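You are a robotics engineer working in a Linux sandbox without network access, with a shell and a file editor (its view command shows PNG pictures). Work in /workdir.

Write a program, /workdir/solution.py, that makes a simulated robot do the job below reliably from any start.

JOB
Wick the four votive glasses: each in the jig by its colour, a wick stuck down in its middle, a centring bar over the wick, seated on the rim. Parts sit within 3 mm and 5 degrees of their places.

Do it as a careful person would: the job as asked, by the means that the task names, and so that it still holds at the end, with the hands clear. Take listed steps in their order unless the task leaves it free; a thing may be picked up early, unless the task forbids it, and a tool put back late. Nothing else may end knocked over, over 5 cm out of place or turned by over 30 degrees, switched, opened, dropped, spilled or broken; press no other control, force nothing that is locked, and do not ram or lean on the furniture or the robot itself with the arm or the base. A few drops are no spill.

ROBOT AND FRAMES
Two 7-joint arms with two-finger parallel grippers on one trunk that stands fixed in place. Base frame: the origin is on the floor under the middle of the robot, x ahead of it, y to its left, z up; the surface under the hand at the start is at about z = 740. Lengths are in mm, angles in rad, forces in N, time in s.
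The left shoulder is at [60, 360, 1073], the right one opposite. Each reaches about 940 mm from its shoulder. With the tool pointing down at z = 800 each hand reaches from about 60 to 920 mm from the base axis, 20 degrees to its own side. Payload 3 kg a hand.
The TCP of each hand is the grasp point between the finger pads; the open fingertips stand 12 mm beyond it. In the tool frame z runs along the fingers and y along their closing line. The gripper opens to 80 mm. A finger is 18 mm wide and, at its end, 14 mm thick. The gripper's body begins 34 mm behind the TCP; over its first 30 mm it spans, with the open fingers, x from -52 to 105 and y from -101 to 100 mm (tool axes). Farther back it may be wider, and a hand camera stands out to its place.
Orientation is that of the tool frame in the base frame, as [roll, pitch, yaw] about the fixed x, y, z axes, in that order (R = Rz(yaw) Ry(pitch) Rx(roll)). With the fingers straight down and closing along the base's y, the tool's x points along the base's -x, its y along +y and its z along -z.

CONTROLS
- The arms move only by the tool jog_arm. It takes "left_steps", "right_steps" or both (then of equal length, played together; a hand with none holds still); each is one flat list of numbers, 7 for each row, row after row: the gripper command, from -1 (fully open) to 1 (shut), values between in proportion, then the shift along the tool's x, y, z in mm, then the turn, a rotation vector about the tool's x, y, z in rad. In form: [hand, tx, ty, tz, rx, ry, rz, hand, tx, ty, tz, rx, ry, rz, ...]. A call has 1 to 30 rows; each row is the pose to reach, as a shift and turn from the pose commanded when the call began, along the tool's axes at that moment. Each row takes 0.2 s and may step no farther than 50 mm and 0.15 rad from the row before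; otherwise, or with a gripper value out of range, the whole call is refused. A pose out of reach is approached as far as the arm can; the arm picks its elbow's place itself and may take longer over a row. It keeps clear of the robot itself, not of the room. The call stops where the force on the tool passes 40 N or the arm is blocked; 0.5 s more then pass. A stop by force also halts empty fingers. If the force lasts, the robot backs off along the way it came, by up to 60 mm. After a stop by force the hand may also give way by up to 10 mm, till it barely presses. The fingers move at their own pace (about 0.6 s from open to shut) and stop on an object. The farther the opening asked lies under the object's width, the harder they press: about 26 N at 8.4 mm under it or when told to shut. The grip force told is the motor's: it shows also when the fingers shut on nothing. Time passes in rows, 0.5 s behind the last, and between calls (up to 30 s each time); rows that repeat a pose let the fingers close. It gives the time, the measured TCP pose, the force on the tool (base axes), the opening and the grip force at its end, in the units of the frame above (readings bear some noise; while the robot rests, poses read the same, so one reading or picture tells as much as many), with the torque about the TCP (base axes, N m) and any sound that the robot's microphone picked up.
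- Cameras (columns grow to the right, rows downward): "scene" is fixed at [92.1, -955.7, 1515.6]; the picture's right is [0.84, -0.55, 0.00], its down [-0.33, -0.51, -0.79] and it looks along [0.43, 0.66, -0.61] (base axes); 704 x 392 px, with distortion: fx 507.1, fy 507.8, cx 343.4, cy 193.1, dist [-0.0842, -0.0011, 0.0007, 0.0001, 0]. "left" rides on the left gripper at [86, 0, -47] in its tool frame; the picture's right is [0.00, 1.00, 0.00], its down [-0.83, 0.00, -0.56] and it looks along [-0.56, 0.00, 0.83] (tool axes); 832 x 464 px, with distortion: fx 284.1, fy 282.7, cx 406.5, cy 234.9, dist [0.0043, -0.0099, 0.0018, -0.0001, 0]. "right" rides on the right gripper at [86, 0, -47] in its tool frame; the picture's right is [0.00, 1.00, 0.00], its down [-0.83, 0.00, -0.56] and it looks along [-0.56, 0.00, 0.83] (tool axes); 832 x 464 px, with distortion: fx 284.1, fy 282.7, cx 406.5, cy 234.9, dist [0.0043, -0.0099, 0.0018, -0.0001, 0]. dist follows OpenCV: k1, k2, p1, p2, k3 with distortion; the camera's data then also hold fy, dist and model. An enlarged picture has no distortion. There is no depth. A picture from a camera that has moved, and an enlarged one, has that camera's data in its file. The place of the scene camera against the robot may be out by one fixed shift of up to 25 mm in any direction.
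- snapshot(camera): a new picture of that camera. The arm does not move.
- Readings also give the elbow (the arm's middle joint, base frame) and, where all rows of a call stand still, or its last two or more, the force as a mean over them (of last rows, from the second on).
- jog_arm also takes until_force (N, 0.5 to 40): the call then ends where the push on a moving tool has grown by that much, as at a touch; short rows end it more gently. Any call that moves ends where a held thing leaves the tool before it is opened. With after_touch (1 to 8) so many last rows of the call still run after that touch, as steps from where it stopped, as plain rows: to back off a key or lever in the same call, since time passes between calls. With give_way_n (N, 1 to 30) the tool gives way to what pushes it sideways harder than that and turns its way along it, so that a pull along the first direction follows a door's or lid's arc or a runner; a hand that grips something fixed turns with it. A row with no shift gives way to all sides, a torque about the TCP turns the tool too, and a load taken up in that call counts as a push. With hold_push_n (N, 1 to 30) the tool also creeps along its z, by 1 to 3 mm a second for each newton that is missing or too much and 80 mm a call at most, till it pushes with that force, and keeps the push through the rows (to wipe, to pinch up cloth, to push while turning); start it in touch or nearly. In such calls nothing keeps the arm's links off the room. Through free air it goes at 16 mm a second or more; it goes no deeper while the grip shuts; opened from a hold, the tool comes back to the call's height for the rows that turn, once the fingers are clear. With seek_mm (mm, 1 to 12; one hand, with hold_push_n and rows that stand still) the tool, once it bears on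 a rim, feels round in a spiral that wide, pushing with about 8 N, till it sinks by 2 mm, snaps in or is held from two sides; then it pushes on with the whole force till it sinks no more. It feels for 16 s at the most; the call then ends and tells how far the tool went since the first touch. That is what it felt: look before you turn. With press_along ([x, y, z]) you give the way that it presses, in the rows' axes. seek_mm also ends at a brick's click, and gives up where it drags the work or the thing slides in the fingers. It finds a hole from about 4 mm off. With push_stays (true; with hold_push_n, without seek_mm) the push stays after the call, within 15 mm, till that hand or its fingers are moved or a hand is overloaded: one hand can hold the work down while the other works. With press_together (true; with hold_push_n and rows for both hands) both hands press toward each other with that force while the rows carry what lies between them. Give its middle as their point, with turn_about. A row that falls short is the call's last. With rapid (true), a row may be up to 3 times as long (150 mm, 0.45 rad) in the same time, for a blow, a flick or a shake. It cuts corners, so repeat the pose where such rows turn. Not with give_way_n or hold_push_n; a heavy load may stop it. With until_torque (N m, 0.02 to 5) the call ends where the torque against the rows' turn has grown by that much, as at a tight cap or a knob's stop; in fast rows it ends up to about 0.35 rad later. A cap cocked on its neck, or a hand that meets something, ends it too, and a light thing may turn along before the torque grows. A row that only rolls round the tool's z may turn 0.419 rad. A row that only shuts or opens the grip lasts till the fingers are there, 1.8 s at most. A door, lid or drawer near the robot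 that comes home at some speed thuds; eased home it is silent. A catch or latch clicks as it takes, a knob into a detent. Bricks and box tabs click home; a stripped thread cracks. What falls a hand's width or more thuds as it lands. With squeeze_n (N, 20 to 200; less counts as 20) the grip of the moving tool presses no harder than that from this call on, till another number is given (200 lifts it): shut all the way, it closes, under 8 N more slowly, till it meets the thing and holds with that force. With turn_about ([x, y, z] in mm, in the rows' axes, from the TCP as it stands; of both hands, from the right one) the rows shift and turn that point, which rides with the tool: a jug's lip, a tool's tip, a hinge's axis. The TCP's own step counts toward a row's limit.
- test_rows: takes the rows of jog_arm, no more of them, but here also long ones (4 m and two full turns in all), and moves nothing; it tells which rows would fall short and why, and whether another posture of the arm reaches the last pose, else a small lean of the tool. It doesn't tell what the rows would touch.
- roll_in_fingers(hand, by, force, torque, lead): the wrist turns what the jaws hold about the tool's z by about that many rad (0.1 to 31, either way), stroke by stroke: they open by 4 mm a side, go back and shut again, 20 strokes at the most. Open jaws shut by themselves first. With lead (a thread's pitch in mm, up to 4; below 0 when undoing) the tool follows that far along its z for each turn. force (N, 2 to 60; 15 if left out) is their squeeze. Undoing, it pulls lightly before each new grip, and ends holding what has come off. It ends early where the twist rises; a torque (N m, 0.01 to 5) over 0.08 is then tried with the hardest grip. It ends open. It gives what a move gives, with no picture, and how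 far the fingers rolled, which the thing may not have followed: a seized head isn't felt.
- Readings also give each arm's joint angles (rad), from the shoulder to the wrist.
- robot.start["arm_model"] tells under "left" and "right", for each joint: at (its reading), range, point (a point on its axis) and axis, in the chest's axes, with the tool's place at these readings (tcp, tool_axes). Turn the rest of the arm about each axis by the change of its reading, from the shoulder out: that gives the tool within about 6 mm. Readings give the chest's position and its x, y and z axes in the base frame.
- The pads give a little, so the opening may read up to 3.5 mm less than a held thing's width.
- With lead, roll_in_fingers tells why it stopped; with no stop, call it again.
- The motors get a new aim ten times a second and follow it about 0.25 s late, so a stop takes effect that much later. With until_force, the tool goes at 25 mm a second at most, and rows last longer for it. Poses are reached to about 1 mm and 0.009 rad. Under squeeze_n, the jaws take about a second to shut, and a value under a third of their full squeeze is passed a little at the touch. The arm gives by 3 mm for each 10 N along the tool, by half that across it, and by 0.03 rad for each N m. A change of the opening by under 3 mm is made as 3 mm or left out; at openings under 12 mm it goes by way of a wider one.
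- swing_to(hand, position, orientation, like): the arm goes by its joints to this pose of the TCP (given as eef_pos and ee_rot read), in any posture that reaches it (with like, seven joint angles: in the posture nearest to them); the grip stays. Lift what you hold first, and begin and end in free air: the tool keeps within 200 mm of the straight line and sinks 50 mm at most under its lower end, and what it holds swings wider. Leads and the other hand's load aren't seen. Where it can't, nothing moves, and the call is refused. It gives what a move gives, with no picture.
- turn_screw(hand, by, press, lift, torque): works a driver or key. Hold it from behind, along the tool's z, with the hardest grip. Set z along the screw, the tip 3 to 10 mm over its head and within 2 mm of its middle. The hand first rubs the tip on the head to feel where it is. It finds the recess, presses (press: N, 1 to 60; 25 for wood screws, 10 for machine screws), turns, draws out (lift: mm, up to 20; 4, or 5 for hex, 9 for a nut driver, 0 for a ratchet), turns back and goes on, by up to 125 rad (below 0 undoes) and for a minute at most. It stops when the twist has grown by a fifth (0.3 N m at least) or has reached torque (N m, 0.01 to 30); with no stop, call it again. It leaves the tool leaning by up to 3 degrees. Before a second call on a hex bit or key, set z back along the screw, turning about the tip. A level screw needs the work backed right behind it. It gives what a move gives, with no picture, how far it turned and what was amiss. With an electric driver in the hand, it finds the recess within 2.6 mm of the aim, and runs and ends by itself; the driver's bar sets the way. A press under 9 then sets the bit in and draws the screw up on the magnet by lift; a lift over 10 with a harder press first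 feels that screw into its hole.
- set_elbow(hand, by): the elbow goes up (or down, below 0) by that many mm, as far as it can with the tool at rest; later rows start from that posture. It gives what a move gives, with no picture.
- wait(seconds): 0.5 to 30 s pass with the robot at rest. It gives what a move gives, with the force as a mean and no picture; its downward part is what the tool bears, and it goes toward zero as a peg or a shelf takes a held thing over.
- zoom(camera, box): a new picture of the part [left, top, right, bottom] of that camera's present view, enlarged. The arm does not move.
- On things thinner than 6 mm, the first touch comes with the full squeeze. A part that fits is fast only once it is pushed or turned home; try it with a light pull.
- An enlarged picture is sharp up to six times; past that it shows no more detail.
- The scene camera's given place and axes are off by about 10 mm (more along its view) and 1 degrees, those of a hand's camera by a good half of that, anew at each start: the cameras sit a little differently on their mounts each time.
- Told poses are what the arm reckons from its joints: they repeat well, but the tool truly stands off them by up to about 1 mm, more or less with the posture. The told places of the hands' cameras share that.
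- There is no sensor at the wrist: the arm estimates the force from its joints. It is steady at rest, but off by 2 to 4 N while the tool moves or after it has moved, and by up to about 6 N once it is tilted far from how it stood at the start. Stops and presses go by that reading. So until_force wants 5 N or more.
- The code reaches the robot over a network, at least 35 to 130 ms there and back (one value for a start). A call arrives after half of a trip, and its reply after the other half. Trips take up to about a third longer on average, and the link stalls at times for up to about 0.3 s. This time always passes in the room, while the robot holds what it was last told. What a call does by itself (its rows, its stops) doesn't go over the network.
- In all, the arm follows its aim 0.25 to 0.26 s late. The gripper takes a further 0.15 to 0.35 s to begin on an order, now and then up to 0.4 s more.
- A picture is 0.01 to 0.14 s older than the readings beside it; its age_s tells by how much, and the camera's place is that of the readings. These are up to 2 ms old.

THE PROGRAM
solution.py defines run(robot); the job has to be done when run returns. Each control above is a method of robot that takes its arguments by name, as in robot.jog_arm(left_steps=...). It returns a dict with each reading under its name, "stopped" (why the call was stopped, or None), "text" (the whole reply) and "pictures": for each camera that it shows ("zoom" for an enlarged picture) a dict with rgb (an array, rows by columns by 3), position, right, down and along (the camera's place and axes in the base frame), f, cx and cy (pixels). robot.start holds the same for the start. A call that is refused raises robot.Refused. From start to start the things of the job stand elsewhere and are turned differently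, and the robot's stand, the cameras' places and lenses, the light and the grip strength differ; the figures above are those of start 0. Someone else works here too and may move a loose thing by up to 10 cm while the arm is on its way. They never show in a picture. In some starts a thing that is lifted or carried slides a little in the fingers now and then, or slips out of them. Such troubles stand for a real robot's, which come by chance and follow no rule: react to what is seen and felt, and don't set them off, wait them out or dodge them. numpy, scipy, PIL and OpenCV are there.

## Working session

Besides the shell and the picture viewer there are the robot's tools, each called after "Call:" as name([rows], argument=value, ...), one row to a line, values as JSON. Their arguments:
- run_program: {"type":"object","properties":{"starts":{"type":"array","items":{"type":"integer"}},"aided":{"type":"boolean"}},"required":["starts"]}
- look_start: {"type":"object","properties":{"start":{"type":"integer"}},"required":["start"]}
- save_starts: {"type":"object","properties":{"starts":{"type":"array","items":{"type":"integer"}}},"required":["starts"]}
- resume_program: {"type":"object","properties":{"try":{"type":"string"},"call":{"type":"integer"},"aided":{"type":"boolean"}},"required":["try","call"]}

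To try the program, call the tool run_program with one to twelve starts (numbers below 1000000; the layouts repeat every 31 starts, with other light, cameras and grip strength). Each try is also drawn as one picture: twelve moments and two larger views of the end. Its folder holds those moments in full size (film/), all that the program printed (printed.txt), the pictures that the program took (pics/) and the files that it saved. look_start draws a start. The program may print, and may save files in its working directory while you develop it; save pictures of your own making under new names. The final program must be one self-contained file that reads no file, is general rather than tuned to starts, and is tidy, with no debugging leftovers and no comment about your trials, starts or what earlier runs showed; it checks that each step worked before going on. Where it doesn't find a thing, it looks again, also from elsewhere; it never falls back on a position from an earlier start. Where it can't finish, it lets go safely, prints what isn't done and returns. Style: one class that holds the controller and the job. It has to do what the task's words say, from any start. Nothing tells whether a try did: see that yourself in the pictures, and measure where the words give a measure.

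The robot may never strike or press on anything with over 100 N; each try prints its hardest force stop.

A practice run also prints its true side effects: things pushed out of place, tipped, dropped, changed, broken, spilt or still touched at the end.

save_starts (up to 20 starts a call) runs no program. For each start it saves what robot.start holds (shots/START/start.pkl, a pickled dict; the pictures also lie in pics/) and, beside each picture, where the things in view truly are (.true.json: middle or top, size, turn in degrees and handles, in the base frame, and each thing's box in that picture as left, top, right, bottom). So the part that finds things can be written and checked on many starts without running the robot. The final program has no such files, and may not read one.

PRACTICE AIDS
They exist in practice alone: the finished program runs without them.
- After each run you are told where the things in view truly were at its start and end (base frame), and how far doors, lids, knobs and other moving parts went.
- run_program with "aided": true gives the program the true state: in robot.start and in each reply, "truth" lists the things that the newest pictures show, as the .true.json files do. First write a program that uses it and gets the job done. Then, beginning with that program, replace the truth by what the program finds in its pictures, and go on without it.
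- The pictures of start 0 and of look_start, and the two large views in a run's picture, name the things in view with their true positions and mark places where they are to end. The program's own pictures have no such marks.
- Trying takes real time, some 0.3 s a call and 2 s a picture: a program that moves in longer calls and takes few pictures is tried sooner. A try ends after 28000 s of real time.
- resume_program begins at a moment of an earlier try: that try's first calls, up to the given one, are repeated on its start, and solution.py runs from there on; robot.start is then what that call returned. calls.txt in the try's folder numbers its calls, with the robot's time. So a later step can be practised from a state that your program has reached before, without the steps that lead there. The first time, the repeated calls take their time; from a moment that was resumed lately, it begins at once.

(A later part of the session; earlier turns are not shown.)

```bash
cd /workdir; ls runs; cut -c1-200 runs/017_start26/log.txt | head -230
```

```text
003_start0
004_start0
005_start0
005_start31
005_start62
006_start0
007_start0
008_start0
009_start0
011_start0
012_start1
012_start20
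012_start26
012_start6
013_start6
014_start6
015_start6
016_start26
016_start6
017_start26
017_start6
[3 2.5s r6]   jog left 8  [389.4, 370.1, 1059.7] F [0.4, -1.9, 0.3] w 80.0 0.0 q [ 0.13 -0.7  -0.15  2.73 -0.11  1.1   0.06]
[4 4.2s r8]   jog right 5  [449.8, -259.8, 1089.9] F [-0.6, 0.6, -1.0] w 80.0 0.0 q [ 0.15 -0.46  0.09  2.49  0.04  1.11  0.21]
[5 4.2s r9] calib [4] [-0.2   0.12 -3.39] [ 0.8  -0.17 -0.12] jig [ 614.7  -303.13  740.  ] 0.13 sup 0.82
[6 7.8s r14]   jog right 10  [595.0, -305.6, 909.3] F [-0.2, 0.2, -0.5] w 80.0 0.1 q [ 0.02  0.21  0.09  2.26 -0.04  0.68  1.18]
[8 10.6s r19]   jog right 10  [565.0, -308.8, 880.5] F [0.8, -0.1, -0.3] w 80.0 0.0 q [-0.11  0.2   0.21  2.37 -0.07  0.57  0.05]
[10 13.4s r23]   jog right 10  [594.4, -304.7, 910.3] F [-1.2, 1.1, -1.1] w 80.0 0.1 q [-0.24  0.22  0.34  2.26 -0.11  0.68 -1.07]
[11 13.4s r26] calib [3, 4, 3] [ 2.03  0.85 -3.53] [ 0.93 -0.51  0.29] jig [ 612.59 -303.66  740.  ] -0.43 sup 0.95
[12 16.9s r30]   jog right 11  [389.7, -499.8, 1060.1] F [0.7, -0.6, -0.6] w 80.0 0.0 q [-0.55 -0.59  0.14  2.66  0.09  1.06 -0.47]
[13 19.2s r32]   jog left 8  [410.2, 89.7, 1079.7] F [0.1, -1.4, 1.4] w 80.0 0.1 q [ 0.36 -0.34  0.28  2.39  0.1   1.08  0.58]
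[15 23.3s r39]   jog left 17  [552.9, -231.4, 910.2] F [0.9, 0.4, 0.4] w 80.0 0.0 q [ 0.62  0.95  0.43  1.1  -0.37  1.17 -0.99]
[17 26.1s r44]   jog left 10  [552.8, -232.1, 880.3] F [-1.8, -0.4, 1.5] w 80.0 0.0 q [ 0.73  0.95  0.24  1.11 -0.21  1.09  0.09]
[19 28.9s r49]   jog left 10  [552.7, -231.5, 910.4] F [-0.4, -1.1, 0.1] w 80.0 0.1 q [ 0.85  0.9   0.05  1.11 -0.04  1.13  1.17]
[20 28.9s r50] calib [4, 3, 4] [-3.91  2.43  1.13] [-0.47 -0.08  0.22] jig [ 612.6 -303.   740. ] 0.13 sup 0.93
[20 28.9s r50] > survey
[21 31.8s r53]   jog left 10  [409.3, 90.2, 1080.7] F [0.9, -2.6, 0.0] w 80.0 0.1 q [ 0.68 -0.33 -0.02  2.4  -0.01  1.07  0.67]
[23 33.8s r57]   jog left 6  [610.5, 109.9, 1039.2] F [-0.5, -0.8, 0.2] w 80.0 0.1 q [ 0.55  0.2  -0.13  1.9   0.03  1.05  0.41]
[25 39.3s r68]   jog left 9  [389.8, 369.9, 1060.5] F [0.6, -0.1, 1.3] w 80.0 0.1 q [ 0.3  -0.72 -0.31  2.73 -0.23  1.12  0.17]
[26 41.4s r71]   jog right 7  [450.5, -259.9, 1089.7] F [-0.5, 0.8, -1.8] w 80.0 0.1 q [-0.33 -0.53  0.52  2.48  0.28  1.15  0.02]
[28 44.1s r75]   jog right 9  [620.2, -540.1, 1034.6] F [-0.7, -1.3, -0.9] w 80.0 0.2 q [-0.56  0.24  0.29  1.83 -0.11  1.22 -0.24]
[30 45.9s r79]   jog right 5  [440.0, -559.6, 1035.4] F [0.4, 0.0, -0.1] w 80.0 0.0 q [-0.72 -0.25  0.25  2.41 -0.01  1.1  -0.48]
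[31 45.9s r82] found bar[ 560.03 -313.19  740.  ]0.47 bar[ 731.23 -664.88  740.  ]0.35 bar[ 558.48 -355.6   740.  ]0.24 bar[ 559.09 -392.64  740.  ]0.24 blueglass[550.12 -37.34 740.  ]1.09 yellowglass
[31 45.9s r82] > seat_glass [yellow blue pink green]
[31 45.9s r83] > pick right pinkglass[431.11 -65.65 740.  ]
[32 52.0s r89]   jog right 15  [430.5, -65.7, 835.3] F [0.4, 0.5, 0.8] w 72.2 0.0 q [-0.05  0.31  0.66  2.47 -0.44  0.46 -0.07]
[33 52.0s r91]  fit sight glass x [ 0.04 -0.25] p [431.15 -65.9  740.  ] tilt 0.0 yaw 0.0 sup 0.91 ERR [0.15 0.1  0.  ] truetilt 0
[34 55.3s r96]   jog right 5  [430.6, -65.7, 788.2] F [0.2, 0.8, -0.6] w 53.8 23.3 q [ 0.07  0.44  0.51  2.43 -0.6   0.38  0.05]
[34 55.3s r96] picked [430.88 -65.8  788.1    1.05   0.     0.  ] held [-0.  -0.  48.2] w 53.8
[35 58.1s r101]   jog right 11  [621.1, -262.0, 828.7] F [-0.1, 0.0, -2.3] w 53.8 22.6 q [-0.24  0.49  0.41  2.13 -0.35  0.58 -0.11]
[36 58.1s r104]  fit seat_glass jig x [0.03 0.07] p [ 612.62 -303.59  740.  ] tilt 0.0 yaw -0.4 sup 0.88 
[36 58.1s r104]  fit sight_held glass x [ 0.32 -0.05  0.    0.04] p [ 620.69 -262.74  780.08] tilt 0.6 yaw -60.0 sup 0.91 ERR [-0.02 -0.6   0.08] truetilt 0
[37 59.4s r106]   jog right 2  [621.2, -261.6, 814.3] F [0.5, -0.2, -1.0] w 53.8 22.9 q [-0.26  0.53  0.41  2.13 -0.39  0.55 -0.09]
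[38 61.2s r110]   jog right 9 {'until_force': 7.0} [621.1, -261.5, 803.6] F [-0.7, -0.7, -1.2] w 53.8 22.7 q [-0.24  0.55  0.39  2.12 -0.4   0.53 -0.08] TOUCH
[39 79.0s r153]   jog right 8 {'hold_push_n': 10, 'seek_mm': 4} [620.4, -261.2, 795.9] F [1.9, 2.4, 1.5] w 53.8 23.1 q [-0.24  0.57  0.38  2.13 -0.42  0.5  -0.13] MSG the right tool went since the fir
[39 79.0s r153] > let_go right 55
[40 81.4s r157]   jog right 4  [618.6, -261.6, 848.8] F [0.0, 0.6, -1.4] w 65.5 0.1 q [-0.28  0.45  0.45  2.15 -0.33  0.6  -0.19]
[41 81.4s r158]  fit sight_rim rim x [-1.23  0.02] p [ 619.7  -261.64  748.  ] tilt 0.0 yaw 0.0 sup 0.96 ERR [-0.3  -0.64  0.  ] truetilt 0
[41 81.4s r158] > seat_glass [yellow blue green]
[41 81.4s r160] > pick right blueglass[550.12 -37.34 740.  ]
[42 85.5s r164]   jog right 11  [548.2, -38.0, 835.0] F [0.4, 0.0, -0.8] w 71.8 0.0 q [ 0.04  0.55  0.54  2.06 -0.46  0.65  0.02]
[43 85.5s r166]  fit sight glass x [0.27 0.94] p [550.39 -36.41 740.  ] tilt 0.0 yaw 0.0 sup 0.95 ERR [ 0.39 -0.41  0.  ] truetilt 0
[44 88.8s r170]   jog right 5  [549.0, -36.7, 787.0] F [0.8, 1.6, -0.1] w 53.4 22.5 q [ 0.1   0.66  0.47  2.03 -0.53  0.58  0.06]
[44 88.8s r170] picked [549.7  -36.55 787.5    0.87  -0.     0.  ] held [-1.54 -0.   46.99] w 53.4
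[45 92.0s r177]   jog right 13  [619.8, -346.8, 826.6] F [-0.9, -0.1, -0.9] w 53.4 23.0 q [-0.39  0.48  0.4   2.17 -0.35  0.56 -0.27]
[46 92.0s r179]  fit seat_glass jig x [0.53 0.43] p [ 613.12 -303.23  740.  ] tilt 0.0 yaw -0.4 sup 0.83 
[46 92.0s r180]  fit sight_held glass x [ 0.38 -0.37 -0.    0.04] p [ 621.09 -346.2   779.87] tilt 0.1 yaw -59.7 sup 0.94 ERR [ 0.11 -0.16 -0.13] truetilt 0
[47 93.3s r182]   jog right 2  [620.6, -345.5, 813.2] F [-0.7, 0.8, -0.4] w 53.4 23.1 q [-0.38  0.51  0.38  2.15 -0.36  0.54 -0.25]
[48 95.0s r185]   jog right 9 {'until_force': 7.0} [620.3, -345.6, 802.6] F [-0.6, 0.3, -1.2] w 53.4 22.5 q [-0.36  0.53  0.37  2.15 -0.38  0.53 -0.24] TOUCH
[49 97.7s r192]   jog right 8 {'hold_push_n': 10, 'seek_mm': 4} [618.3, -345.9, 794.7] F [0.1, 0.2, 0.0] w 53.4 22.9 q [-0.36  0.55  0.36  2.16 -0.39  0.5  -0.24] MSG the right tool went since the fir
[49 97.7s r192] SETBACK seat_glass the right arm was stopped: stopped in row 8 (right hand): it sank and bears again, or is held from two sides; the commanded pose is now the measured one
[49 97.7s r192] > recover the right arm was stopped: stopped in row 8 (right hand): it sank and bears again, or is held from two sides; the commanded pose is now the measured one
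[50 98.9s r195]   jog right 3  [618.2, -346.5, 834.5] F [0.4, -0.1, -1.8] w 53.4 22.5 q [-0.39  0.45  0.41  2.18 -0.33  0.57 -0.28]
[50 98.9s r195] > set_aside right
[51 101.6s r201]   jog right 10  [481.4, -224.7, 811.7] F [0.6, 0.1, -1.2] w 53.4 23.0 q [-0.23  0.29  0.47  2.56 -0.4   0.35 -0.1 ]
[52 104.3s r207]   jog right 11 {'until_force': 7.0} [482.2, -224.8, 786.8] F [0.6, 0.8, 0.4] w 53.4 23.0 q [-0.17  0.37  0.39  2.54 -0.49  0.29 -0.04] TOUCH
[52 104.3s r207] > let_go right 48
[53 106.1s r210]   jog right 4  [481.8, -225.0, 834.7] F [0.3, 0.8, -0.8] w 65.5 0.0 q [-0.28  0.22  0.54  2.58 -0.29  0.39 -0.18]
[53 106.1s r210] > survey
[53 106.1s r210] found bar[ 560.03 -313.19  740.  ]0.47 bar[ 731.23 -664.88  740.  ]0.35 bar[ 558.48 -355.6   740.  ]0.24 bar[ 559.09 -392.64  740.  ]0.24 yellowglass[640.95  -4.95 740.  ]1.07 greengl
[53 106.1s r210] > seat_glass [yellow blue green]
[53 106.1s r211] > pick right blueglass[ 483.11 -224.01  740.  ]
[54 108.2s r213]   jog right 2  [483.0, -223.8, 835.9] F [-0.3, 0.9, -1.4] w 71.4 0.0 q [-0.28  0.21  0.54  2.57 -0.29  0.4  -0.18]
[55 108.2s r215]  fit sight glass x [-0.02  0.26] p [ 483.09 -223.75  740.  ] tilt 0.0 yaw 0.0 sup 0.97 ERR [0.09 0.25 0.  ] truetilt 0
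[56 111.4s r219]   jog right 5  [483.1, -223.4, 788.1] F [0.1, -0.1, -0.5] w 53.4 23.2 q [-0.17  0.36  0.39  2.54 -0.48  0.29 -0.04]
[56 111.4s r219] picked [ 483.1  -223.57  788.05    0.7     0.     -0.  ] held [ 0.47 -0.   48.1 ] w 53.4
[57 114.0s r224]   jog right 10  [619.9, -346.1, 827.7] F [0.2, 0.1, -1.1] w 53.4 23.5 q [-0.39  0.47  0.4   2.17 -0.34  0.55 -0.27]
[58 114.0s r226]  fit seat_glass jig x [0.48 0.11] p [ 613.07 -303.55  740.  ] tilt 0.0 yaw -0.4 sup 0.87 
[58 114.0s r226]  fit sight_held glass x [ 0.31 -0.05  0.01  0.07] p [ 619.35 -346.79  779.44] tilt 0.3 yaw 29.8 sup 0.92 ERR [-0.5  -0.76 -0.56] truetilt 0
[59 115.3s r227]   jog right 2  [621.5, -344.7, 814.7] F [0.0, 0.9, -1.2] w 53.4 22.6 q [-0.37  0.51  0.38  2.16 -0.35  0.53 -0.25]
[60 117.6s r230]   jog right 9 {'until_force': 7.0} [621.1, -344.9, 796.2] F [-0.7, 0.4, -1.1] w 53.4 23.3 q [-0.35  0.55  0.35  2.15 -0.38  0.5  -0.24] TOUCH
[60 117.6s r230] > let_go right 55
[61 119.5s r233]   jog right 4  [621.4, -345.3, 851.4] F [-0.3, 1.4, -1.6] w 65.5 0.1 q [-0.4   0.42  0.42  2.18 -0.29  0.59 -0.29]
[62 119.5s r234]  fit sight_rim rim x [0.03 0.5 ] p [ 620.79 -345.1   748.  ] tilt 0.0 yaw 0.0 sup 0.96 ERR [-0.21 -0.1   0.  ] truetilt 0
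[62 119.5s r234] > seat_glass [yellow green]
[62 119.5s r235] > pick right yellowglass[640.95  -4.95 740.  ]
[63 123.6s r240]   jog right 13  [641.6, -5.0, 836.5] F [-0.7, 1.3, -0.5] w 71.4 0.1 q [ 0.13  0.77  0.49  1.66 -0.46  0.83 -0.06]
[64 123.6s r241]  fit sight glass x [0.17 0.48] p [641.12  -4.47 740.  ] tilt 0.0 yaw 0.0 sup 0.97 ERR [ 0.12 -0.47  0.  ] truetilt 0
[65 126.9s r246]   jog right 5  [641.5, -4.4, 787.8] F [-0.2, 0.7, -0.2] w 53.8 23.1 q [ 0.16  0.86  0.44  1.63 -0.49  0.76 -0.04]
[65 126.9s r246] picked [641.31  -4.43 787.9    0.87  -0.     0.  ] held [ 0.29  0.   47.8 ] w 53.8
[66 130.6s r255]   jog right 15  [619.1, -429.6, 827.6] F [-1.3, 0.4, -1.7] w 53.8 23.0 q [-0.52  0.47  0.38  2.16 -0.33  0.55 -0.42]
[67 130.6s r257]  fit seat_glass jig x [1.   0.67] p [ 613.59 -302.99  740.  ] tilt 0.0 yaw -0.4 sup 0.76 
[67 130.6s r257]  fit sight_held glass x [ 0.34 -0.35  0.    0.08] p [ 618.79 -430.13  780.29] tilt 0.2 yaw -60.2 sup 0.90 ERR [-0.21  0.    0.29] truetilt 0
[68 131.8s r259]   jog right 2  [620.9, -428.2, 814.6] F [0.2, 1.5, -1.6] w 53.8 23.2 q [-0.5   0.51  0.36  2.15 -0.35  0.53 -0.4 ]
[69 134.2s r264]   jog right 9 {'until_force': 7.0} [621.0, -428.8, 795.7] F [-0.2, 0.0, -0.2] w 53.8 23.4 q [-0.48  0.55  0.33  2.14 -0.37  0.5  -0.39] TOUCH
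[69 134.2s r264] > let_go right 55
[70 136.2s r267]   jog right 4  [620.9, -428.8, 850.7] F [0.4, -0.7, -0.3] w 65.9 0.1 q [-0.53  0.43  0.4   2.16 -0.28  0.6  -0.45]
[71 136.2s r269]  fit sight_rim rim x [-0.41  0.08] p [ 620.24 -428.97  748.  ] tilt 0.0 yaw 0.0 sup 0.95 ERR [-0.76  0.03  0.  ] truetilt 0
[71 136.2s r269] > seat_glass [green]
[71 136.2s r269] > pick left greenglass[719.38 122.09 740.  ]
[72 139.2s r272]   jog right 10  [389.7, -499.8, 1059.0] F [-0.8, 0.3, -1.1] w 65.9 0.0 q [-0.71 -0.61  0.29  2.66  0.18  1.07 -0.56]
[73 142.6s r276]   jog left 13  [719.3, 122.0, 835.9] F [2.1, -1.8, -0.6] w 72.2 0.1 q [ 0.47  0.76 -0.15  1.57  0.14  0.82 -0.43]
[74 142.6s r278]  fit sight glass x [0.63 1.04] p [720.01 123.13 740.  ] tilt 0.0 yaw 0.0 sup 0.83 ERR [0.01 0.13 0.  ] truetilt 0
[75 146.0s r284]   jog left 5  [720.1, 122.5, 788.0] F [-0.3, -1.8, 1.5] w 53.8 23.1 q [ 0.48  0.86 -0.15  1.54  0.17  0.76 -0.45]
[75 146.0s r284] picked [720.06 122.82 788.    -0.7   -0.    -0.  ] held [ 0.24  0.   48.  ] w 53.8
[76 148.8s r291]   jog left 11  [619.6, -177.7, 827.7] F [0.0, -0.7, 1.4] w 53.8 22.6 q [ 0.78  1.05 -0.03  1.06  0.03  1.03 -0.3 ]
[77 148.8s r293]  fit seat_glass jig x [0.49 0.39] p [ 613.09 -302.61  740.  ] tilt 0.0 yaw 0.1 sup 0.77 
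[77 148.8s r293]  fit sight_held glass x [ 0.42 -0.17 -0.    0.39] p [ 619.66 -177.17  779.64] tilt 0.4 yaw -60.2 sup 0.88 ERR [-0.45  0.02 -0.36] truetilt 0
[78 150.1s r295]   jog left 2  [620.6, -176.9, 814.9] F [0.1, -2.9, 1.4] w 53.8 22.6 q [ 0.78  1.08 -0.03  1.03  0.03  1.03 -0.3 ]
[79 152.4s r300]   jog left 9 {'until_force': 7.0} [620.7, -177.0, 795.8] F [-1.2, -1.0, 0.9] w 53.8 23.1 q [ 0.78  1.12 -0.03  1.01  0.03  1.02 -0.3 ] TOUCH
[79 152.4s r300] > let_go left 55
[80 154.0s r303]   jog left 4  [620.4, -176.7, 850.7] F [1.3, -2.1, -1.0] w 65.9 0.0 q [ 0.78  1.02 -0.03  1.05  0.02  1.08 -0.29]
[81 154.0s r305]  fit sight_rim rim x [ 0.06 -0.59] p [ 620.86 -177.18  748.  ] tilt 0.0 yaw 0.0 sup 0.92 ERR [-0.14 -0.18  0.  ] truetilt 0
[81 154.0s r305] > stand_wick [yellow blue pink green]
[81 154.0s r306] > pick right wick[ 597.34 -574.81  744.  ]
[82 159.8s r312]   jog left 17  [390.5, 369.1, 1060.4] F [0.3, 0.0, 1.2] w 65.9 0.1 q [ 0.33 -0.72 -0.34  2.73 -0.25  1.12  0.18]
[83 162.3s r315]   jog right 9  [597.8, -575.0, 868.1] F [-0.6, -0.4, -2.2] w 23.4 0.0 q [-0.7   0.41  0.32  2.11 -0.2   0.66 -0.24]
[84 162.3s r317]  fit sight wick x [2.24 1.45] p [ 599.58 -573.36  744.  ] tilt 0.0 yaw 0.0 sup 0.84 ERR [-0.42 -0.36  0.  ] truetilt 0
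[85 165.1s r321]   jog right 5  [598.9, -573.6, 820.6] F [0.8, 1.2, -0.9] w 1.6 23.1 q [-0.66  0.51  0.27  2.1  -0.25  0.56 -0.2 ]
[85 165.1s r321] picked [ 599.24 -573.48  820.8     0.     -0.     -0.  ] held [-0.83  0.   76.6 ] w 1.6
[86 168.3s r328]   jog right 13  [620.1, -177.2, 906.3] F [0.1, 0.7, -0.8] w 1.6 23.0 q [-0.29  0.42  0.63  2.06 -0.35  0.77 -0.15]
[87 168.3s r331]  fit sight_rim rim x [-0.45 -0.18] p [ 620.42 -177.36  748.  ] tilt 0.0 yaw 0.0 sup 0.86 ERR [-0.58 -0.36  0.  ] truetilt 0
[87 168.3s r331]  fit sight_held pinched x [-0.01  0.01  0.    0.17] p [ 620.25 -177.18  829.28] tilt 0.3 yaw 40.0 sup 0.80 ERR [-0.51 -0.09  0.28] truetilt 0
[88 170.3s r335]   jog right 6  [620.1, -177.9, 844.3] F [-0.2, 0.5, -0.8] w 1.6 22.3 q [-0.23  0.54  0.55  2.06 -0.44  0.65 -0.09]
[89 172.3s r339]   jog right 8 {'until_force': 5.5} [620.3, -177.6, 830.5] F [-0.6, 0.5, -0.3] w 1.6 22.7 q [-0.21  0.56  0.53  2.05 -0.46  0.63 -0.08] TOUCH
[89 172.3s r339] > let_go right 45
[90 174.1s r343]   jog right 4  [619.5, -178.9, 874.9] F [-0.1, 0.6, -1.8] w 14.8 0.0 q [-0.26  0.47  0.58  2.07 -0.39  0.7  -0.13]
[91 175.5s r345]   jog right 4  [672.4, -133.4, 892.4] F [-0.6, -0.3, 0.0] w 14.8 0.0 q [-0.    0.75  0.5   1.48 -0.43  1.31 -0.09]
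[92 175.5s r347]  fit sight_rim rim x [-0.26  0.5 ] p [ 620.16 -176.86  748.  ] tilt 0.0 yaw 0.0 sup 0.93 ERR [-0.84  0.14  0.  ] truetilt 0
[92 175.5s r347]  fit stand_wick tab x [-0.46 -0.17] p [ 619.69 -177.04  754.  ] tilt 0.0 yaw 0.0 sup 0.98 ERR [-0.31 -0.04  0.  ] truetilt 0
[92 175.5s r347] > stand_wick [yellow blue pink]
[92 175.5s r348] > pick right wick[ 653.63 -570.07  744.  ]
[93 179.5s r353]   jog right 12  [653.7, -570.4, 869.7] F [-0.8, -0.1, -1.2] w 23.8 0.1 q [-0.62  0.53  0.29  1.91 -0.22  0.74 -0.2 ]
[94 179.5s r355]  fit sight wick x [ 0.43 -3.28] p [ 654.06 -573.36  744.  ] tilt 0.0 yaw 0.0 sup 0.87 ERR [ 0.06 -0.36  0.  ] truetilt 0
[95 182.2s r359]   jog right 5  [654.1, -573.4, 821.4] F [0.0, 0.9, 0.2] w 1.6 23.3 q [-0.62  0.63  0.28  1.89 -0.27  0.66 -0.16]
[95 182.2s r359] picked [ 654.08 -573.38  821.2    -0.     -0.     -0.  ] held [ 0.04  0.   77.4 ] w 1.6
[96 185.2s r366]   jog right 11  [619.7, -260.9, 907.1] F [-0.1, -0.8, -1.9] w 1.6 22.8 q [-0.38  0.34  0.56  2.14 -0.27  0.73 -0.16]
[97 185.2s r368]  fit sight_rim rim x [-0.22 -0.24] p [ 619.48 -261.87  748.  ] tilt 0.0 yaw 0.0 sup 0.82 ERR [-0.52 -0.87  0.  ] truetilt 0
[97 185.2s r368]  fit sight_held pinched x [ 0.    0.01 -0.    0.13] p [ 619.62 -261.4   829.74] tilt 0.2 yaw 30.0 sup 0.80 ERR [ 0.68 -0.29 -0.26] truetilt 0
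[98 187.2s r372]   jog right 6  [619.6, -261.4, 845.3] F [-0.6, -0.7, -1.0] w 1.6 23.0 q [-0.32  0.47  0.48  2.14 -0.38  0.62 -0.09]
[99 189.2s r375]   jog right 8 {'until_force': 5.5} [619.8, -261.4, 831.2] F [-0.6, 0.5, -1.2] w 1.6 22.7 q [-0.3   0.5   0.46  2.13 -0.4   0.59 -0.07] TOUCH
[99 189.2s r375] > let_go right 45
[100 190.8s r378]   jog right 4  [619.5, -261.8, 875.9] F [0.4, 0.4, -1.7] w 14.8 0.1 q [-0.34  0.4   0.52  2.15 -0.32  0.67 -0.13]
[101 192.2s r380]   jog right 4  [678.4, -228.2, 891.7] F [-0.8, -0.8, -1.8] w 14.8 0.1 q [-0.14  0.68  0.45  1.59 -0.37  1.26 -0.08]
[102 192.2s r381]  fit sight_rim rim x [0.08 0.29] p [ 619.56 -261.59  748.  ] tilt 0.0 yaw 0.0 sup 0.94 ERR [-0.44 -0.59  0.  ] truetilt 0
[102 192.2s r381]  fit stand_wick tab x [-0.8  -0.29] p [ 618.76 -261.88  754.  ] tilt 0.0 yaw 0.0 sup 0.99 ERR [-0.24  0.12  0.  ] truetilt 0
[102 192.2s r381] > stand_wick [yellow blue]
[102 192.2s r382] > pick right wick[ 707.72 -570.02  744.  ]
[103 195.5s r386]   jog right 10  [708.7, -570.1, 868.8] F [0.2, 0.7, -1.0] w 23.8 0.0 q [-0.56  0.67  0.29  1.67 -0.24  0.84 -0.18]
[104 195.5s r387]  fit sight wick x [ 0.42 -3.61] p [ 708.14 -573.63  744.  ] tilt 0.0 yaw 0.0 sup 0.90 ERR [ 0.14 -0.63  0.  ] truetilt 0
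[105 198.3s r393]   jog right 5  [707.8, -573.2, 820.9] F [0.2, 0.0, -0.2] w 1.6 23.4 q [-0.55  0.75  0.26  1.66 -0.26  0.77 -0.17]
[105 198.3s r393] picked [ 707.97 -573.42  820.95   -0.     -0.      0.  ] held [-0.49 -0.   76.9 ] w 1.6
[106 200.9s r401]   jog right 10  [620.2, -345.5, 907.4] F [-0.9, 0.5, -0.1] w 1.6 23.0 q [-0.46  0.3   0.49  2.17 -0.21  0.72 -0.17]
[107 200.9s r406]  fit sight_rim rim x [-0.44 -0.4 ] p [ 620.35 -345.5   748.  ] tilt 0.0 yaw 0.0 sup 0.87 ERR [-0.65 -0.5   0.  ] truetilt 0
[107 200.9s r406]  fit sight_held pinched x [0.   0.01 0.01 0.22] p [ 619.46 -346.09  830.31] tilt 0.9 yaw 19.9 sup 0.80 ERR [0.18 0.13 0.3 ] truetilt 0
[108 202.9s r439]   jog right 6  [620.6, -345.8, 844.9] F [-1.2, 1.4, -0.2] w 1.6 22.7 q [-0.41  0.43  0.42  2.18 -0.31  0.57 -0.11]
[109 204.9s r484]   jog right 8 {'until_force': 5.5} [619.9, -346.4, 831.0] F [-0.3, 0.4, -1.2] w 1.6 22.6 q [-0.39  0.46  0.4   2.18 -0.33  0.55 -0.1 ] TOUCH
[109 204.9s r484] > let_go right 45
[110 206.8s r544]   jog right 4  [619.8, -346.2, 876.3] F [0.2, 0.5, -1.5] w 14.8 0.0 q [-0.43  0.36  0.45  2.19 -0.26  0.63 -0.15]
[111 208.2s r607]   jog right 4  [684.4, -322.1, 891.6] F [-0.5, -0.9, -1.0] w 14.8 0.2 q [-0.24  0.64  0.39  1.62 -0.32  1.24 -0.08]
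[112 208.2s r613]  fit sight_rim rim x [0.04 0.44] p [ 620.39 -345.06  748.  ] tilt 0.0 yaw 0.0 sup 0.90 ERR [-0.61 -0.06  0.  ] truetilt 0
[112 208.2s r613]  fit stand_wick tab x [ 0.02 -1.18] p [ 620.42 -346.24  754.  ] tilt 0.0 yaw 0.0 sup 0.98 ERR [-0.58 -0.24  0.  ] truetilt 0
[112 208.2s r613] > stand_wick [yellow]
[112 208.2s r614] > pick right wick[ 760.57 -569.99  744.  ]
[113 210.9s r752]   jog right 8  [760.9, -569.4, 869.2] F [0.1, 0.0, -1.3] w 23.8 0.1 q [-0.54  0.83  0.33  1.4  -0.3   0.96 -0.49]
[114 210.9s r759]  fit sight wick x [ 1.31 -3.17] p [ 761.87 -573.16  744.  ] tilt 0.0 yaw 0.0 sup 0.90 ERR [-0.13 -0.16  0.  ] truetilt 0
[115 213.7s r917]   jog right 5  [761.9, -572.9, 820.7] F [-1.0, -0.6, -0.6] w 2.0 22.5 q [-0.53  0.92  0.31  1.37 -0.31  0.9  -0.49]
[115 213.7s r917] picked [ 761.89 -573.03  820.85    0.35    0.      0.  ] held [ 0.27 -0.   76.7 ] w 2.0
[116 216.3s r1070]   jog right 10  [620.1, -429.4, 906.7] F [0.6, 0.5, -0.5] w 2.0 23.1 q [-0.54  0.3   0.42  2.16 -0.19  0.7  -0.16]
[117 216.3s r1094]  fit sight_rim rim x [ 0.2  -0.31] p [ 620.44 -429.28  748.  ] tilt 0.0 yaw 0.0 sup 0.87 ERR [-0.56 -0.28  0.  ] truetilt 0
[117 216.3s r1094]  fit sight_held pinched x [-0.    0.   -0.    0.21] p [ 620.58 -429.78  829.69] tilt 0.4 yaw 9.9 sup 0.82 ERR [ 0.26  0.36 -0.31] truetilt 0
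[118 218.3s r1210]   jog right 6  [620.8, -429.5, 844.4] F [-0.5, 0.9, -0.3] w 2.0 23.0 q [-0.49  0.44  0.36  2.15 -0.28  0.6  -0.11]
[119 220.2s r1344]   jog right 8 {'until_force': 5.5} [620.7, -429.5, 830.6] F [-0.3, 0.0, -0.7] w 2.0 22.9 q [-0.48  0.47  0.35  2.15 -0.29  0.57 -0.1 ] TOUCH
[119 220.2s r1344] > let_go right 45
[120 222.1s r1485]   jog right 4  [620.5, -429.6, 875.4] F [-0.1, 0.4, -1.5] w 14.8 0.0 q [-0.51  0.37  0.39  2.16 -0.23  0.65 -0.14]
[121 223.5s r1613]   jog right 4  [687.2, -417.1, 892.1] F [0.4, -0.4, -1.2] w 14.8 0.0 q [-0.35  0.65  0.34  1.6  -0.28  1.24 -0.08]
[122 223.5s r1625]  fit sight_rim rim x [0.04 0.16] p [ 620.48 -429.12  748.  ] tilt 0.0 yaw 0.0 sup 0.97 ERR [-0.52 -0.12  0.  ] truetilt 0
[122 223.5s r1625]  fit stand_wick tab x [-0.96 -0.82] p [ 619.53 -429.94  754.  ] tilt 0.0 yaw 0.0 sup 0.99 ERR [-0.47  0.06  0.  ] truetilt 0
[122 223.5s r1626] > stick_wick [yellow blue pink green]
[122 223.5s r1626] > pick_again right green wick
[123 227.1s r1912]   jog right 7  [619.5, -177.1, 875.0] F [-0.4, 0.0, -1.3] w 23.8 0.0 q [-0.23  0.47  0.56  2.07 -0.37  0.71 -0.14]
[124 229.3s r2094]   jog right 5  [619.9, -177.1, 831.1] F [-0.1, -0.1, -0.7] w 1.6 22.8 q [-0.18  0.56  0.5   2.05 -0.44  0.63 -0.1 ]
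[125 230.3s r2158]   jog right 2 {'hold_push_n': 1.5} [620.1, -177.1, 831.1] F [-1.1, -0.2, 3.6] w 1.6 22.7 q [-0.18  0.56  0.5   2.05 -0.44  0.64 -0.1 ]
[125 230.3s r2158] > let_go right 48
[126 232.5s r2307]   jog right 4  [619.4, -177.3, 876.8] F [0.2, 0.7, -2.1] w 14.8 0.1 q [-0.23  0.46  0.55  2.07 -0.36  0.71 -0.14]
[127 232.5s r2334]  fit sight_rim rim x [0.53 0.2 ] p [ 620.69 -176.67  748.  ] tilt 0.0 yaw 0.0 sup 0.89 ERR [-0.31  0.33  0.  ] truetilt 0
[127 232.5s r2334]  fit stick_wick wick x [-0.12  0.4 ] p [ 620.57 -176.27  754.  ] tilt 0.0 yaw 0.0 sup 0.93 ERR [0.57 0.73 0.  ] truetilt 0
[127 232.5s r2334] > stick_wick [yellow blue pink]
[127 232.5s r2334] > pick_again right pink wick
[128 234.1s r2427]   jog right 3  [618.6, -262.1, 873.9] F [0.5, 0.7, -1.7] w 23.8 0.1 q [-0.33  0.4   0.5   2.15 -0.3   0.66 -0.14]
[129 236.5s r2594]   jog right 5  [618.5, -261.1, 831.1] F [-0.6, 0.5, -0.6] w 1.6 23.0 q [-0.28  0.49  0.44  2.14 -0.38  0.58 -0.09]
[130 237.5s r2661]   jog right 2 {'hold_push_n': 1.5} [618.6, -261.1, 830.9] F [-0.5, 0.1, 1.5] w 1.6 23.3 q [-0.28  0.49  0.44  2.14 -0.38  0.58 -0.09]
[130 237.5s r2661] > let_go right 48
[131 239.1s r2757]   jog right 4  [618.2, -261.6, 876.6] F [0.4, -0.1, -2.8] w 14.8 0.1 q [-0.32  0.39  0.49  2.15 -0.3   0.66 -0.15]
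[132 239.1s r2788]  fit sight_rim rim x [0.31 0.14] p [ 619.86 -261.45  748.  ] tilt 0.0 yaw 0.0 sup 0.86 ERR [-0.14 -0.45  0.  ] truetilt 0
[132 239.1s r2788]  fit stick_wick wick x [-0.92  0.52] p [ 618.94 -260.93  754.  ] tilt 0.0 yaw 0.0 sup 0.90 ERR [-0.06  0.07  0.  ] truetilt 0
[132 239.1s r2788] > stick_wick [yellow blue]
[132 239.1s r2788] > pick_again right blue wick
[133 240.7s r2885]   jog right 3  [620.7, -346.7, 874.5] F [0.4, -0.2, -0.6] w 23.8 0.0 q [-0.4   0.37  0.42  2.18 -0.25  0.64 -0.15]
[134 243.5s r3039]   jog right 5  [620.4, -346.0, 830.9] F [0.8, -0.4, -0.7] w 1.6 23.0 q [-0.36  0.46  0.37  2.17 -0.31  0.56 -0.1 ]
[135 244.5s r3085]   jog right 2 {'hold_push_n': 1.5} [620.4, -346.0, 830.7] F [0.8, -0.3, 1.8] w 1.6 22.9 q [-0.36  0.46  0.37  2.17 -0.31  0.56 -0.1 ]
[135 244.5s r3085] > let_go right 48
[136 246.3s r3159]   jog right 4  [619.6, -346.2, 877.2] F [0.3, -0.1, -1.0] w 14.8 0.2 q [-0.4   0.36  0.42  2.18 -0.24  0.65 -0.15]
[137 246.3s r3174]  fit sight_rim rim x [ 0.21 -0.1 ] p [ 620.6  -345.16  748.  ] tilt 0.0 yaw 0.0 sup 0.89 ERR [-0.4  -0.16  0.  ] truetilt 0
[137 246.3s r3174]  fit stick_wick wick x [ 0.22 -0.81] p [ 620.82 -345.97  754.  ] tilt 0.0 yaw 0.0 sup 0.91 ERR [-0.18  0.03  0.  ] truetilt 0
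[137 246.3s r3174] > stick_wick [yellow]
[137 246.3s r3174] > pick_again right yellow wick
[138 248.1s r3243]   jog right 3  [619.3, -430.0, 874.1] F [1.1, -0.1, -0.7] w 23.8 0.1 q [-0.47  0.36  0.35  2.17 -0.2   0.64 -0.16]
[139 250.5s r3330]   jog right 5  [619.7, -429.6, 831.0] F [0.8, -1.2, 0.0] w 2.0 22.9 q [-0.44  0.46  0.3   2.16 -0.26  0.55 -0.12]
[140 251.5s r3354]   jog right 2 {'hold_push_n': 1.5} [619.7, -429.6, 830.9] F [0.4, -1.0, 1.8] w 2.0 23.5 q [-0.44  0.46  0.3   2.16 -0.26  0.55 -0.12]
[140 251.5s r3354] > let_go right 48
[141 253.7s r3383]   jog right 4  [619.4, -429.6, 876.7] F [-0.4, 0.8, -1.3] w 14.8 0.0 q [-0.47  0.35  0.34  2.17 -0.2   0.64 -0.16]
[142 253.7s r3387]  fit sight_rim rim x [0.6  0.01] p [ 621.09 -429.11  748.  ] tilt 0.0 yaw 0.0 sup 0.90 ERR [ 0.09 -0.11  0.  ] truetilt 0
[142 253.7s r3387]  fit stick_wick wick x [-0.66 -0.48] p [ 620.42 -429.58  754.  ] tilt 0.0 yaw 0.0 sup 0.85 ERR [0.42 0.42 0.  ] truetilt 0
[142 253.7s r3387] > lay_bar [yellow blue pink green]
[142 253.7s r3389] > pick right bar[ 731.23 -664.88  740.  ]
[143 257.3s r3425]   jog right 6  [667.1, -531.1, 871.5] F [-0.5, 1.5, -1.5] w 33.9 0.1 q [-0.41  0.51  0.15  1.9  -0.1   0.74  0.39]
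[144 259.1s r3445]   jog right 6  [715.5, -630.4, 871.9] F [-0.4, 0.1, 0.0] w 33.9 0.0 q [-0.37  0.72 -0.03  1.53  0.02  0.89  0.97]
[145 260.9s r3488]   jog right 6  [731.5, -665.1, 795.3] F [-0.7, 0.5, -1.0] w 33.9 0.0 q [-0.39  0.95 -0.05  1.33  0.05  0.86  1.18]
[146 260.9s r3492]  fit sight bar x [-0.21 -3.07 -0.02] p [ 731.02 -667.94  740.  ] tilt 0.0 yaw -94.3 sup 0.97 ERR [ 0.02 -0.94  0.  ] truetilt 0 dyaw -0.3
[147 263.6s r3550]   jog right 5  [730.7, -668.3, 757.4] F [-0.7, 0.0, -0.7] w 17.6 22.8 q [-0.39  1.03 -0.05  1.29  0.06  0.82  1.19]
[147 263.6s r3550] picked [ 730.86 -668.12  757.6    -1.65    0.     -0.  ] held [ 0.45  0.   17.4 ] w 17.6
[148 266.4s r3622]   jog right 7  [722.4, -631.3, 881.8] F [0.2, 0.5, -0.8] w 17.6 23.0 q [-0.35  0.73 -0.05  1.49  0.04  0.92  1.11]
[149 268.4s r3668]   jog right 7  [663.6, -365.7, 877.7] F [0.4, 0.3, -0.4] w 17.6 22.9 q [-0.19  0.43  0.19  2.02 -0.12  0.7   0.71]
[150 270.6s r3693]   jog right 7  [621.3, -176.7, 879.9] F [0.3, -0.4, -0.8] w 17.6 22.8 q [-0.03  0.41  0.35  2.07 -0.22  0.69  0.47]
[151 270.6s r3698]  fit sight_held bar x [0.64 0.04 0.01 0.12] p [ 620.43 -176.87  862.53] tilt 0.5 yaw -0.3 sup 0.91 ERR [ 0.5  -0.89  0.53] truetilt 0 dyaw -0.3
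[152 272.8s r3720]   jog right 7 {'until_force': 7.0} [621.6, -176.7, 845.7] F [0.2, -0.1, -0.2] w 17.6 22.9 q [-0.03  0.49  0.34  2.07 -0.28  0.62  0.51]
[153 274.8s r3748]   jog right 7 {'hold_push_n': 11.0} [621.6, -177.4, 823.5] F [-5.4, -1.1, 12.1] w 17.6 23.0 q [-0.01  0.53  0.32  2.06 -0.31  0.58  0.53]
[153 274.8s r3748] > let_go right 54
[154 278.2s r3796]   jog right 4  [621.6, -177.2, 871.4] F [-1.1, 1.9, -1.2] w 29.6 0.1 q [-0.04  0.43  0.36  2.08 -0.25  0.66  0.49]
[155 278.2s r3799]  fit sight_rim rim x [ 0.61 -0.16] p [ 621.3  -176.83  748.  ] tilt 0.0 yaw 0.0 sup 0.66 ERR [0.3  0.17 0.  ] truetilt 0
[155 278.2s r3799]  fit sight bar x [ 0.8   0.01 -0.01] p [ 621.41 -177.25  806.  ] tilt 0.0 yaw -0.6 sup 0.78 ERR [ 1.41 -0.25  0.  ] truetilt 0 dyaw -0.6
[155 278.2s r3799] > lay_bar [yellow blue pink]
[155 278.2s r3801] SETBACK lay_bar no bar was found within reach
[155 278.2s r3801] > recover no bar was found within reach
[155 278.2s r3801] > survey
[155 278.2s r3801] found bar[ 560.03 -313.19  740.  ]0.47 bar[ 558.48 -355.6   740.  ]0.24 bar[ 559.09 -392.64  740.  ]0.24
[155 278.2s r3801] > lay_bar [yellow blue pink]
[155 278.2s r3802] SETBACK lay_bar no bar was found within reach
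[155 278.2s r3802] > recover no bar was found within reach
[155 278.2s r3802] > survey
[155 278.2s r3802] found bar[ 560.03 -313.19  740.  ]0.47 bar[ 558.48 -355.6   740.  ]0.24 bar[ 559.09 -392.64  740.  ]0.24
```

View /workdir/start0/pics/000_scene.png

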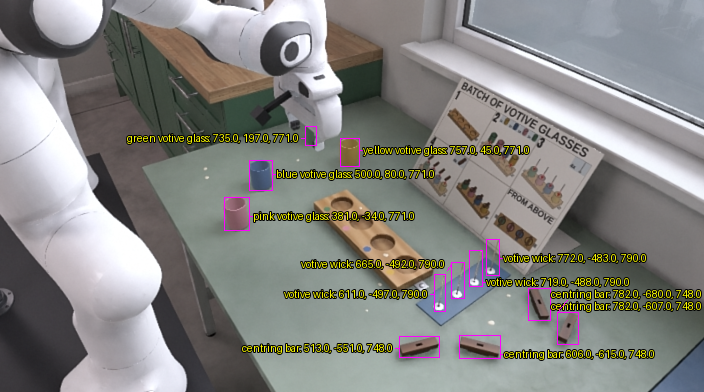

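```bash
cd /workdir; cat dev/timing.py; python3 dev/timing.py runs/017_start6 | tail -120 | cut -c1-150
```

```text
import sys,re
for d in sys.argv[1:]:
    P=[]
    for l in open(d+'/log.txt'):
        m=re.match(r'\[(\d+) ([\d.]+)s r(\d+)\] (?:> )?(seat_glass|stand_wick|stick_wick|lay_bar|recover|inspect|END)',l)
        if m: P.append((int(m[1]),float(m[2]),int(m[3]),m[4]))
    print(d,' '.join(f"{a[3][:5]}#{a[0]}:{b[1]-a[1]:.0f}s×{(b[2]-a[2])/(b[1]-a[1]):.0f}" for a,b in zip(P,P[1:]) if b[1]>a[1]),'real',P[-1][2])
runs/017_start6 seat_#24:23s×2 recov#33:8s×2 seat_#37:14s×2 recov#45:8s×2 seat_#49:13s×2 seat_#58:16s×2 recov#66:7s×2 seat_#70:13s×2 seat_#79:18s×2 se
```

```bash
cd /workdir; python3 dev/timing.py runs/011* runs/012* runs/013* runs/014* runs/015* runs/016* runs/017*; cat runs/017_start6/calls.txt | sed -n 95,135p | cut -c1-160
```

```text
95 165.5 s jog_arm
96 169.0 s jog_arm
97 172.8 s jog_arm
98 172.9 s zoom
99 174.2 s jog_arm
100 174.3 s zoom
101 177.4 s jog_arm
102 180.7 s jog_arm
103 180.7 s snapshot
104 181.9 s jog_arm
105 184.2 s jog_arm
106 185.8 s jog_arm
107 185.9 s zoom
108 189.2 s jog_arm
109 189.3 s zoom
110 191.9 s jog_arm
111 194.8 s jog_arm
112 194.9 s zoom
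113 196.8 s jog_arm
114 198.7 s jog_arm
115 200.5 s jog_arm
116 201.9 s jog_arm
117 202.0 s zoom
118 205.6 s jog_arm
119 205.7 s zoom
120 208.3 s jog_arm
121 210.9 s jog_arm
122 211.0 s zoom
123 212.9 s jog_arm
124 214.8 s jog_arm
125 216.6 s jog_arm
126 218.0 s jog_arm
127 218.1 s zoom
128 221.2 s jog_arm
129 221.3 s zoom
130 223.8 s jog_arm
131 226.6 s jog_arm
132 226.7 s zoom
133 228.6 s jog_arm
134 230.5 s jog_arm
135 232.1 s jog_armTraceback (most recent call last):
  File "/workdir/dev/timing.py", line 7, in <module>
    print(d,' '.join(f"{a[3][:5]}#{a[0]}:{b[1]-a[1]:.0f}s×{(b[2]-a[2])/(b[1]-a[1]):.0f}" for a,b in zip(P,P[1:]) if b[1]>a[1]),'real',P[-1][2])
                                                                                                                                      ~^^^^
IndexError: list index out of range
```

```bash
cd /workdir; for d in runs/012* runs/013* runs/014* runs/015* runs/016* runs/017*; do python3 dev/timing.py $d 2>/dev/null; done; grep -E "jog|> " runs/017_start6/log.txt | awk '{print $1,$2,$3,$4,$5,$6,$7,$8}' | sed -n '105,175p'
```

```text
runs/016_start26  real 86
runs/016_start6  real 66
runs/017_start26 seat_#31:36s×2 seat_#41:16s×2 recov#49:8s×2 seat_#53:13s×2 seat_#62:17s×2 seat_#71:18s×2 stand#81:22s×2 stand#92:17s×2 stand#102:16s×14 stand#112:15s×66 stick#122:9s×79 stick#127:7s×69 stick#132:7s×54 stick#137:7s×29 lay_b#142:24s×17 real 3810
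runs/017_start6 seat_#24:23s×2 recov#33:8s×2 seat_#37:14s×2 recov#45:8s×2 seat_#49:13s×2 seat_#58:16s×2 recov#66:7s×2 seat_#70:13s×2 seat_#79:18s×2 seat_#89:13s×2 seat_#95:20s×2 stand#107:16s×3 stand#117:16s×18 stand#127:16s×25 stand#137:30s×59 stick#153:10s×55 stick#159:7s×41 stick#164:6s×34 stick#169:6s×37 lay_b#174:20s×34 lay_b#185:23s×41 real 5783
[101 177.4s r337] jog right 5 [494.5, -1.1,
[102 180.7s r346] jog right 13 [619.4, -295.4,
[104 181.9s r350] jog right 2 [620.0, -294.7,
[105 184.2s r355] jog right 9 {'until_force': 7.0}
[105 184.2s r355] > let_go right 55 
[106 185.8s r358] jog right 4 [620.0, -295.0,
[107 185.8s r360] > stand_wick [yellow blue pink
[107 185.8s r361] > pick right wick[ 475.06
[108 189.2s r364] jog right 9 [475.5, -432.8,
[110 191.9s r370] jog right 5 [470.5, -433.4,
[111 194.8s r374] jog right 11 [620.5, -127.8,
[113 196.8s r379] jog right 6 [619.6, -127.6,
[114 198.7s r383] jog right 8 {'until_force': 5.5}
[114 198.7s r383] > let_go right 45 
[115 200.5s r389] jog right 4 [619.6, -127.5,
[116 201.9s r398] jog right 4 [672.4, -82.7,
[117 201.9s r402] > stand_wick [yellow blue pink]
[117 201.9s r403] > pick right wick[ 520.95
[118 205.6s r437] jog right 11 [521.3, -461.8,
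[120 208.3s r486] jog right 5 [517.5, -461.9,
[121 210.9s r534] jog right 10 [620.0, -209.6,
[123 212.9s r572] jog right 6 [620.5, -210.2,
[124 214.8s r613] jog right 8 {'until_force': 5.5}
[124 214.8s r613] > let_go right 45 
[125 216.6s r648] jog right 4 [620.1, -209.8,
[126 218.0s r681] jog right 4 [678.4, -175.7,
[127 218.0s r685] > stand_wick [yellow blue] 
[127 218.0s r686] > pick right wick[ 566.74
[128 221.2s r748] jog right 10 [566.7, -490.3,
[130 223.8s r802] jog right 5 [562.5, -490.3,
[131 226.6s r861] jog right 10 [620.1, -295.2,
[133 228.6s r909] jog right 6 [620.0, -295.2,
[134 230.5s r955] jog right 8 {'until_force': 5.5}
[134 230.5s r955] > let_go right 45 
[135 232.1s r1007] jog right 4 [619.7, -295.9,
[136 233.5s r1068] jog right 4 [683.6, -271.6,
[137 233.5s r1074] > stand_wick [yellow]  
[137 233.5s r1074] > pick right wick[ 613.23
[138 236.2s r1174] jog right 8 [612.6, -519.5,
[140 239.1s r1314] jog right 5 [609.4, -519.0,
[141 241.5s r1431] jog right 9 [619.9, -377.5,
[143 243.5s r1539] jog right 6 [620.0, -378.1,
[144 245.6s r1633] jog right 8 {'until_force': 5.5}
[144 245.6s r1633] > let_go right 45 
[145 247.2s r1734] jog right 4 [619.9, -378.2,
[146 248.6s r1829] jog right 4 [684.5, -355.5,
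[147 248.6s r1838] > pick right bar[ 870.78
[148 251.9s r2044] jog right 12 [869.2, -595.8,
[150 255.0s r2255] jog right 5 [866.8, -596.5,
[150 255.0s r2255] > set_aside right  
[151 259.4s r2549] jog right 19 [442.3, -554.2,
[152 262.1s r2734] jog right 11 {'until_force': 7.0}
[152 262.1s r2734] > let_go right 48 
[153 263.9s r2856] jog right 4 [442.3, -553.5,
[153 263.9s r2857] > stick_wick [yellow blue pink
[153 263.9s r2857] > pick_again right green wick
[154 267.0s r3076] jog right 8 [507.1, -398.1,
[155 269.3s r3220] jog right 8 [619.4, -126.6,
[156 271.6s r3370] jog right 5 [619.9, -126.1,
[157 272.6s r3391] jog right 2 {'hold_push_n': 1.5}
[157 272.6s r3391] > let_go right 48 
[158 274.4s r3430] jog right 4 [619.9, -126.3,
[159 274.4s r3434] > stick_wick [yellow blue pink]
[159 274.4s r3434] > pick_again right pink wick
[160 276.0s r3497] jog right 3 [620.0, -209.4,
[161 278.6s r3621] jog right 5 [620.1, -209.6,
[162 279.5s r3670] jog right 2 {'hold_push_n': 1.5}
[162 279.5s r3670] > let_go right 48 
[163 281.8s r3735] jog right 4 [620.2, -209.6,
[164 281.8s r3740] > stick_wick [yellow blue] 
[164 281.8s r3740] > pick_again right blue wick
```

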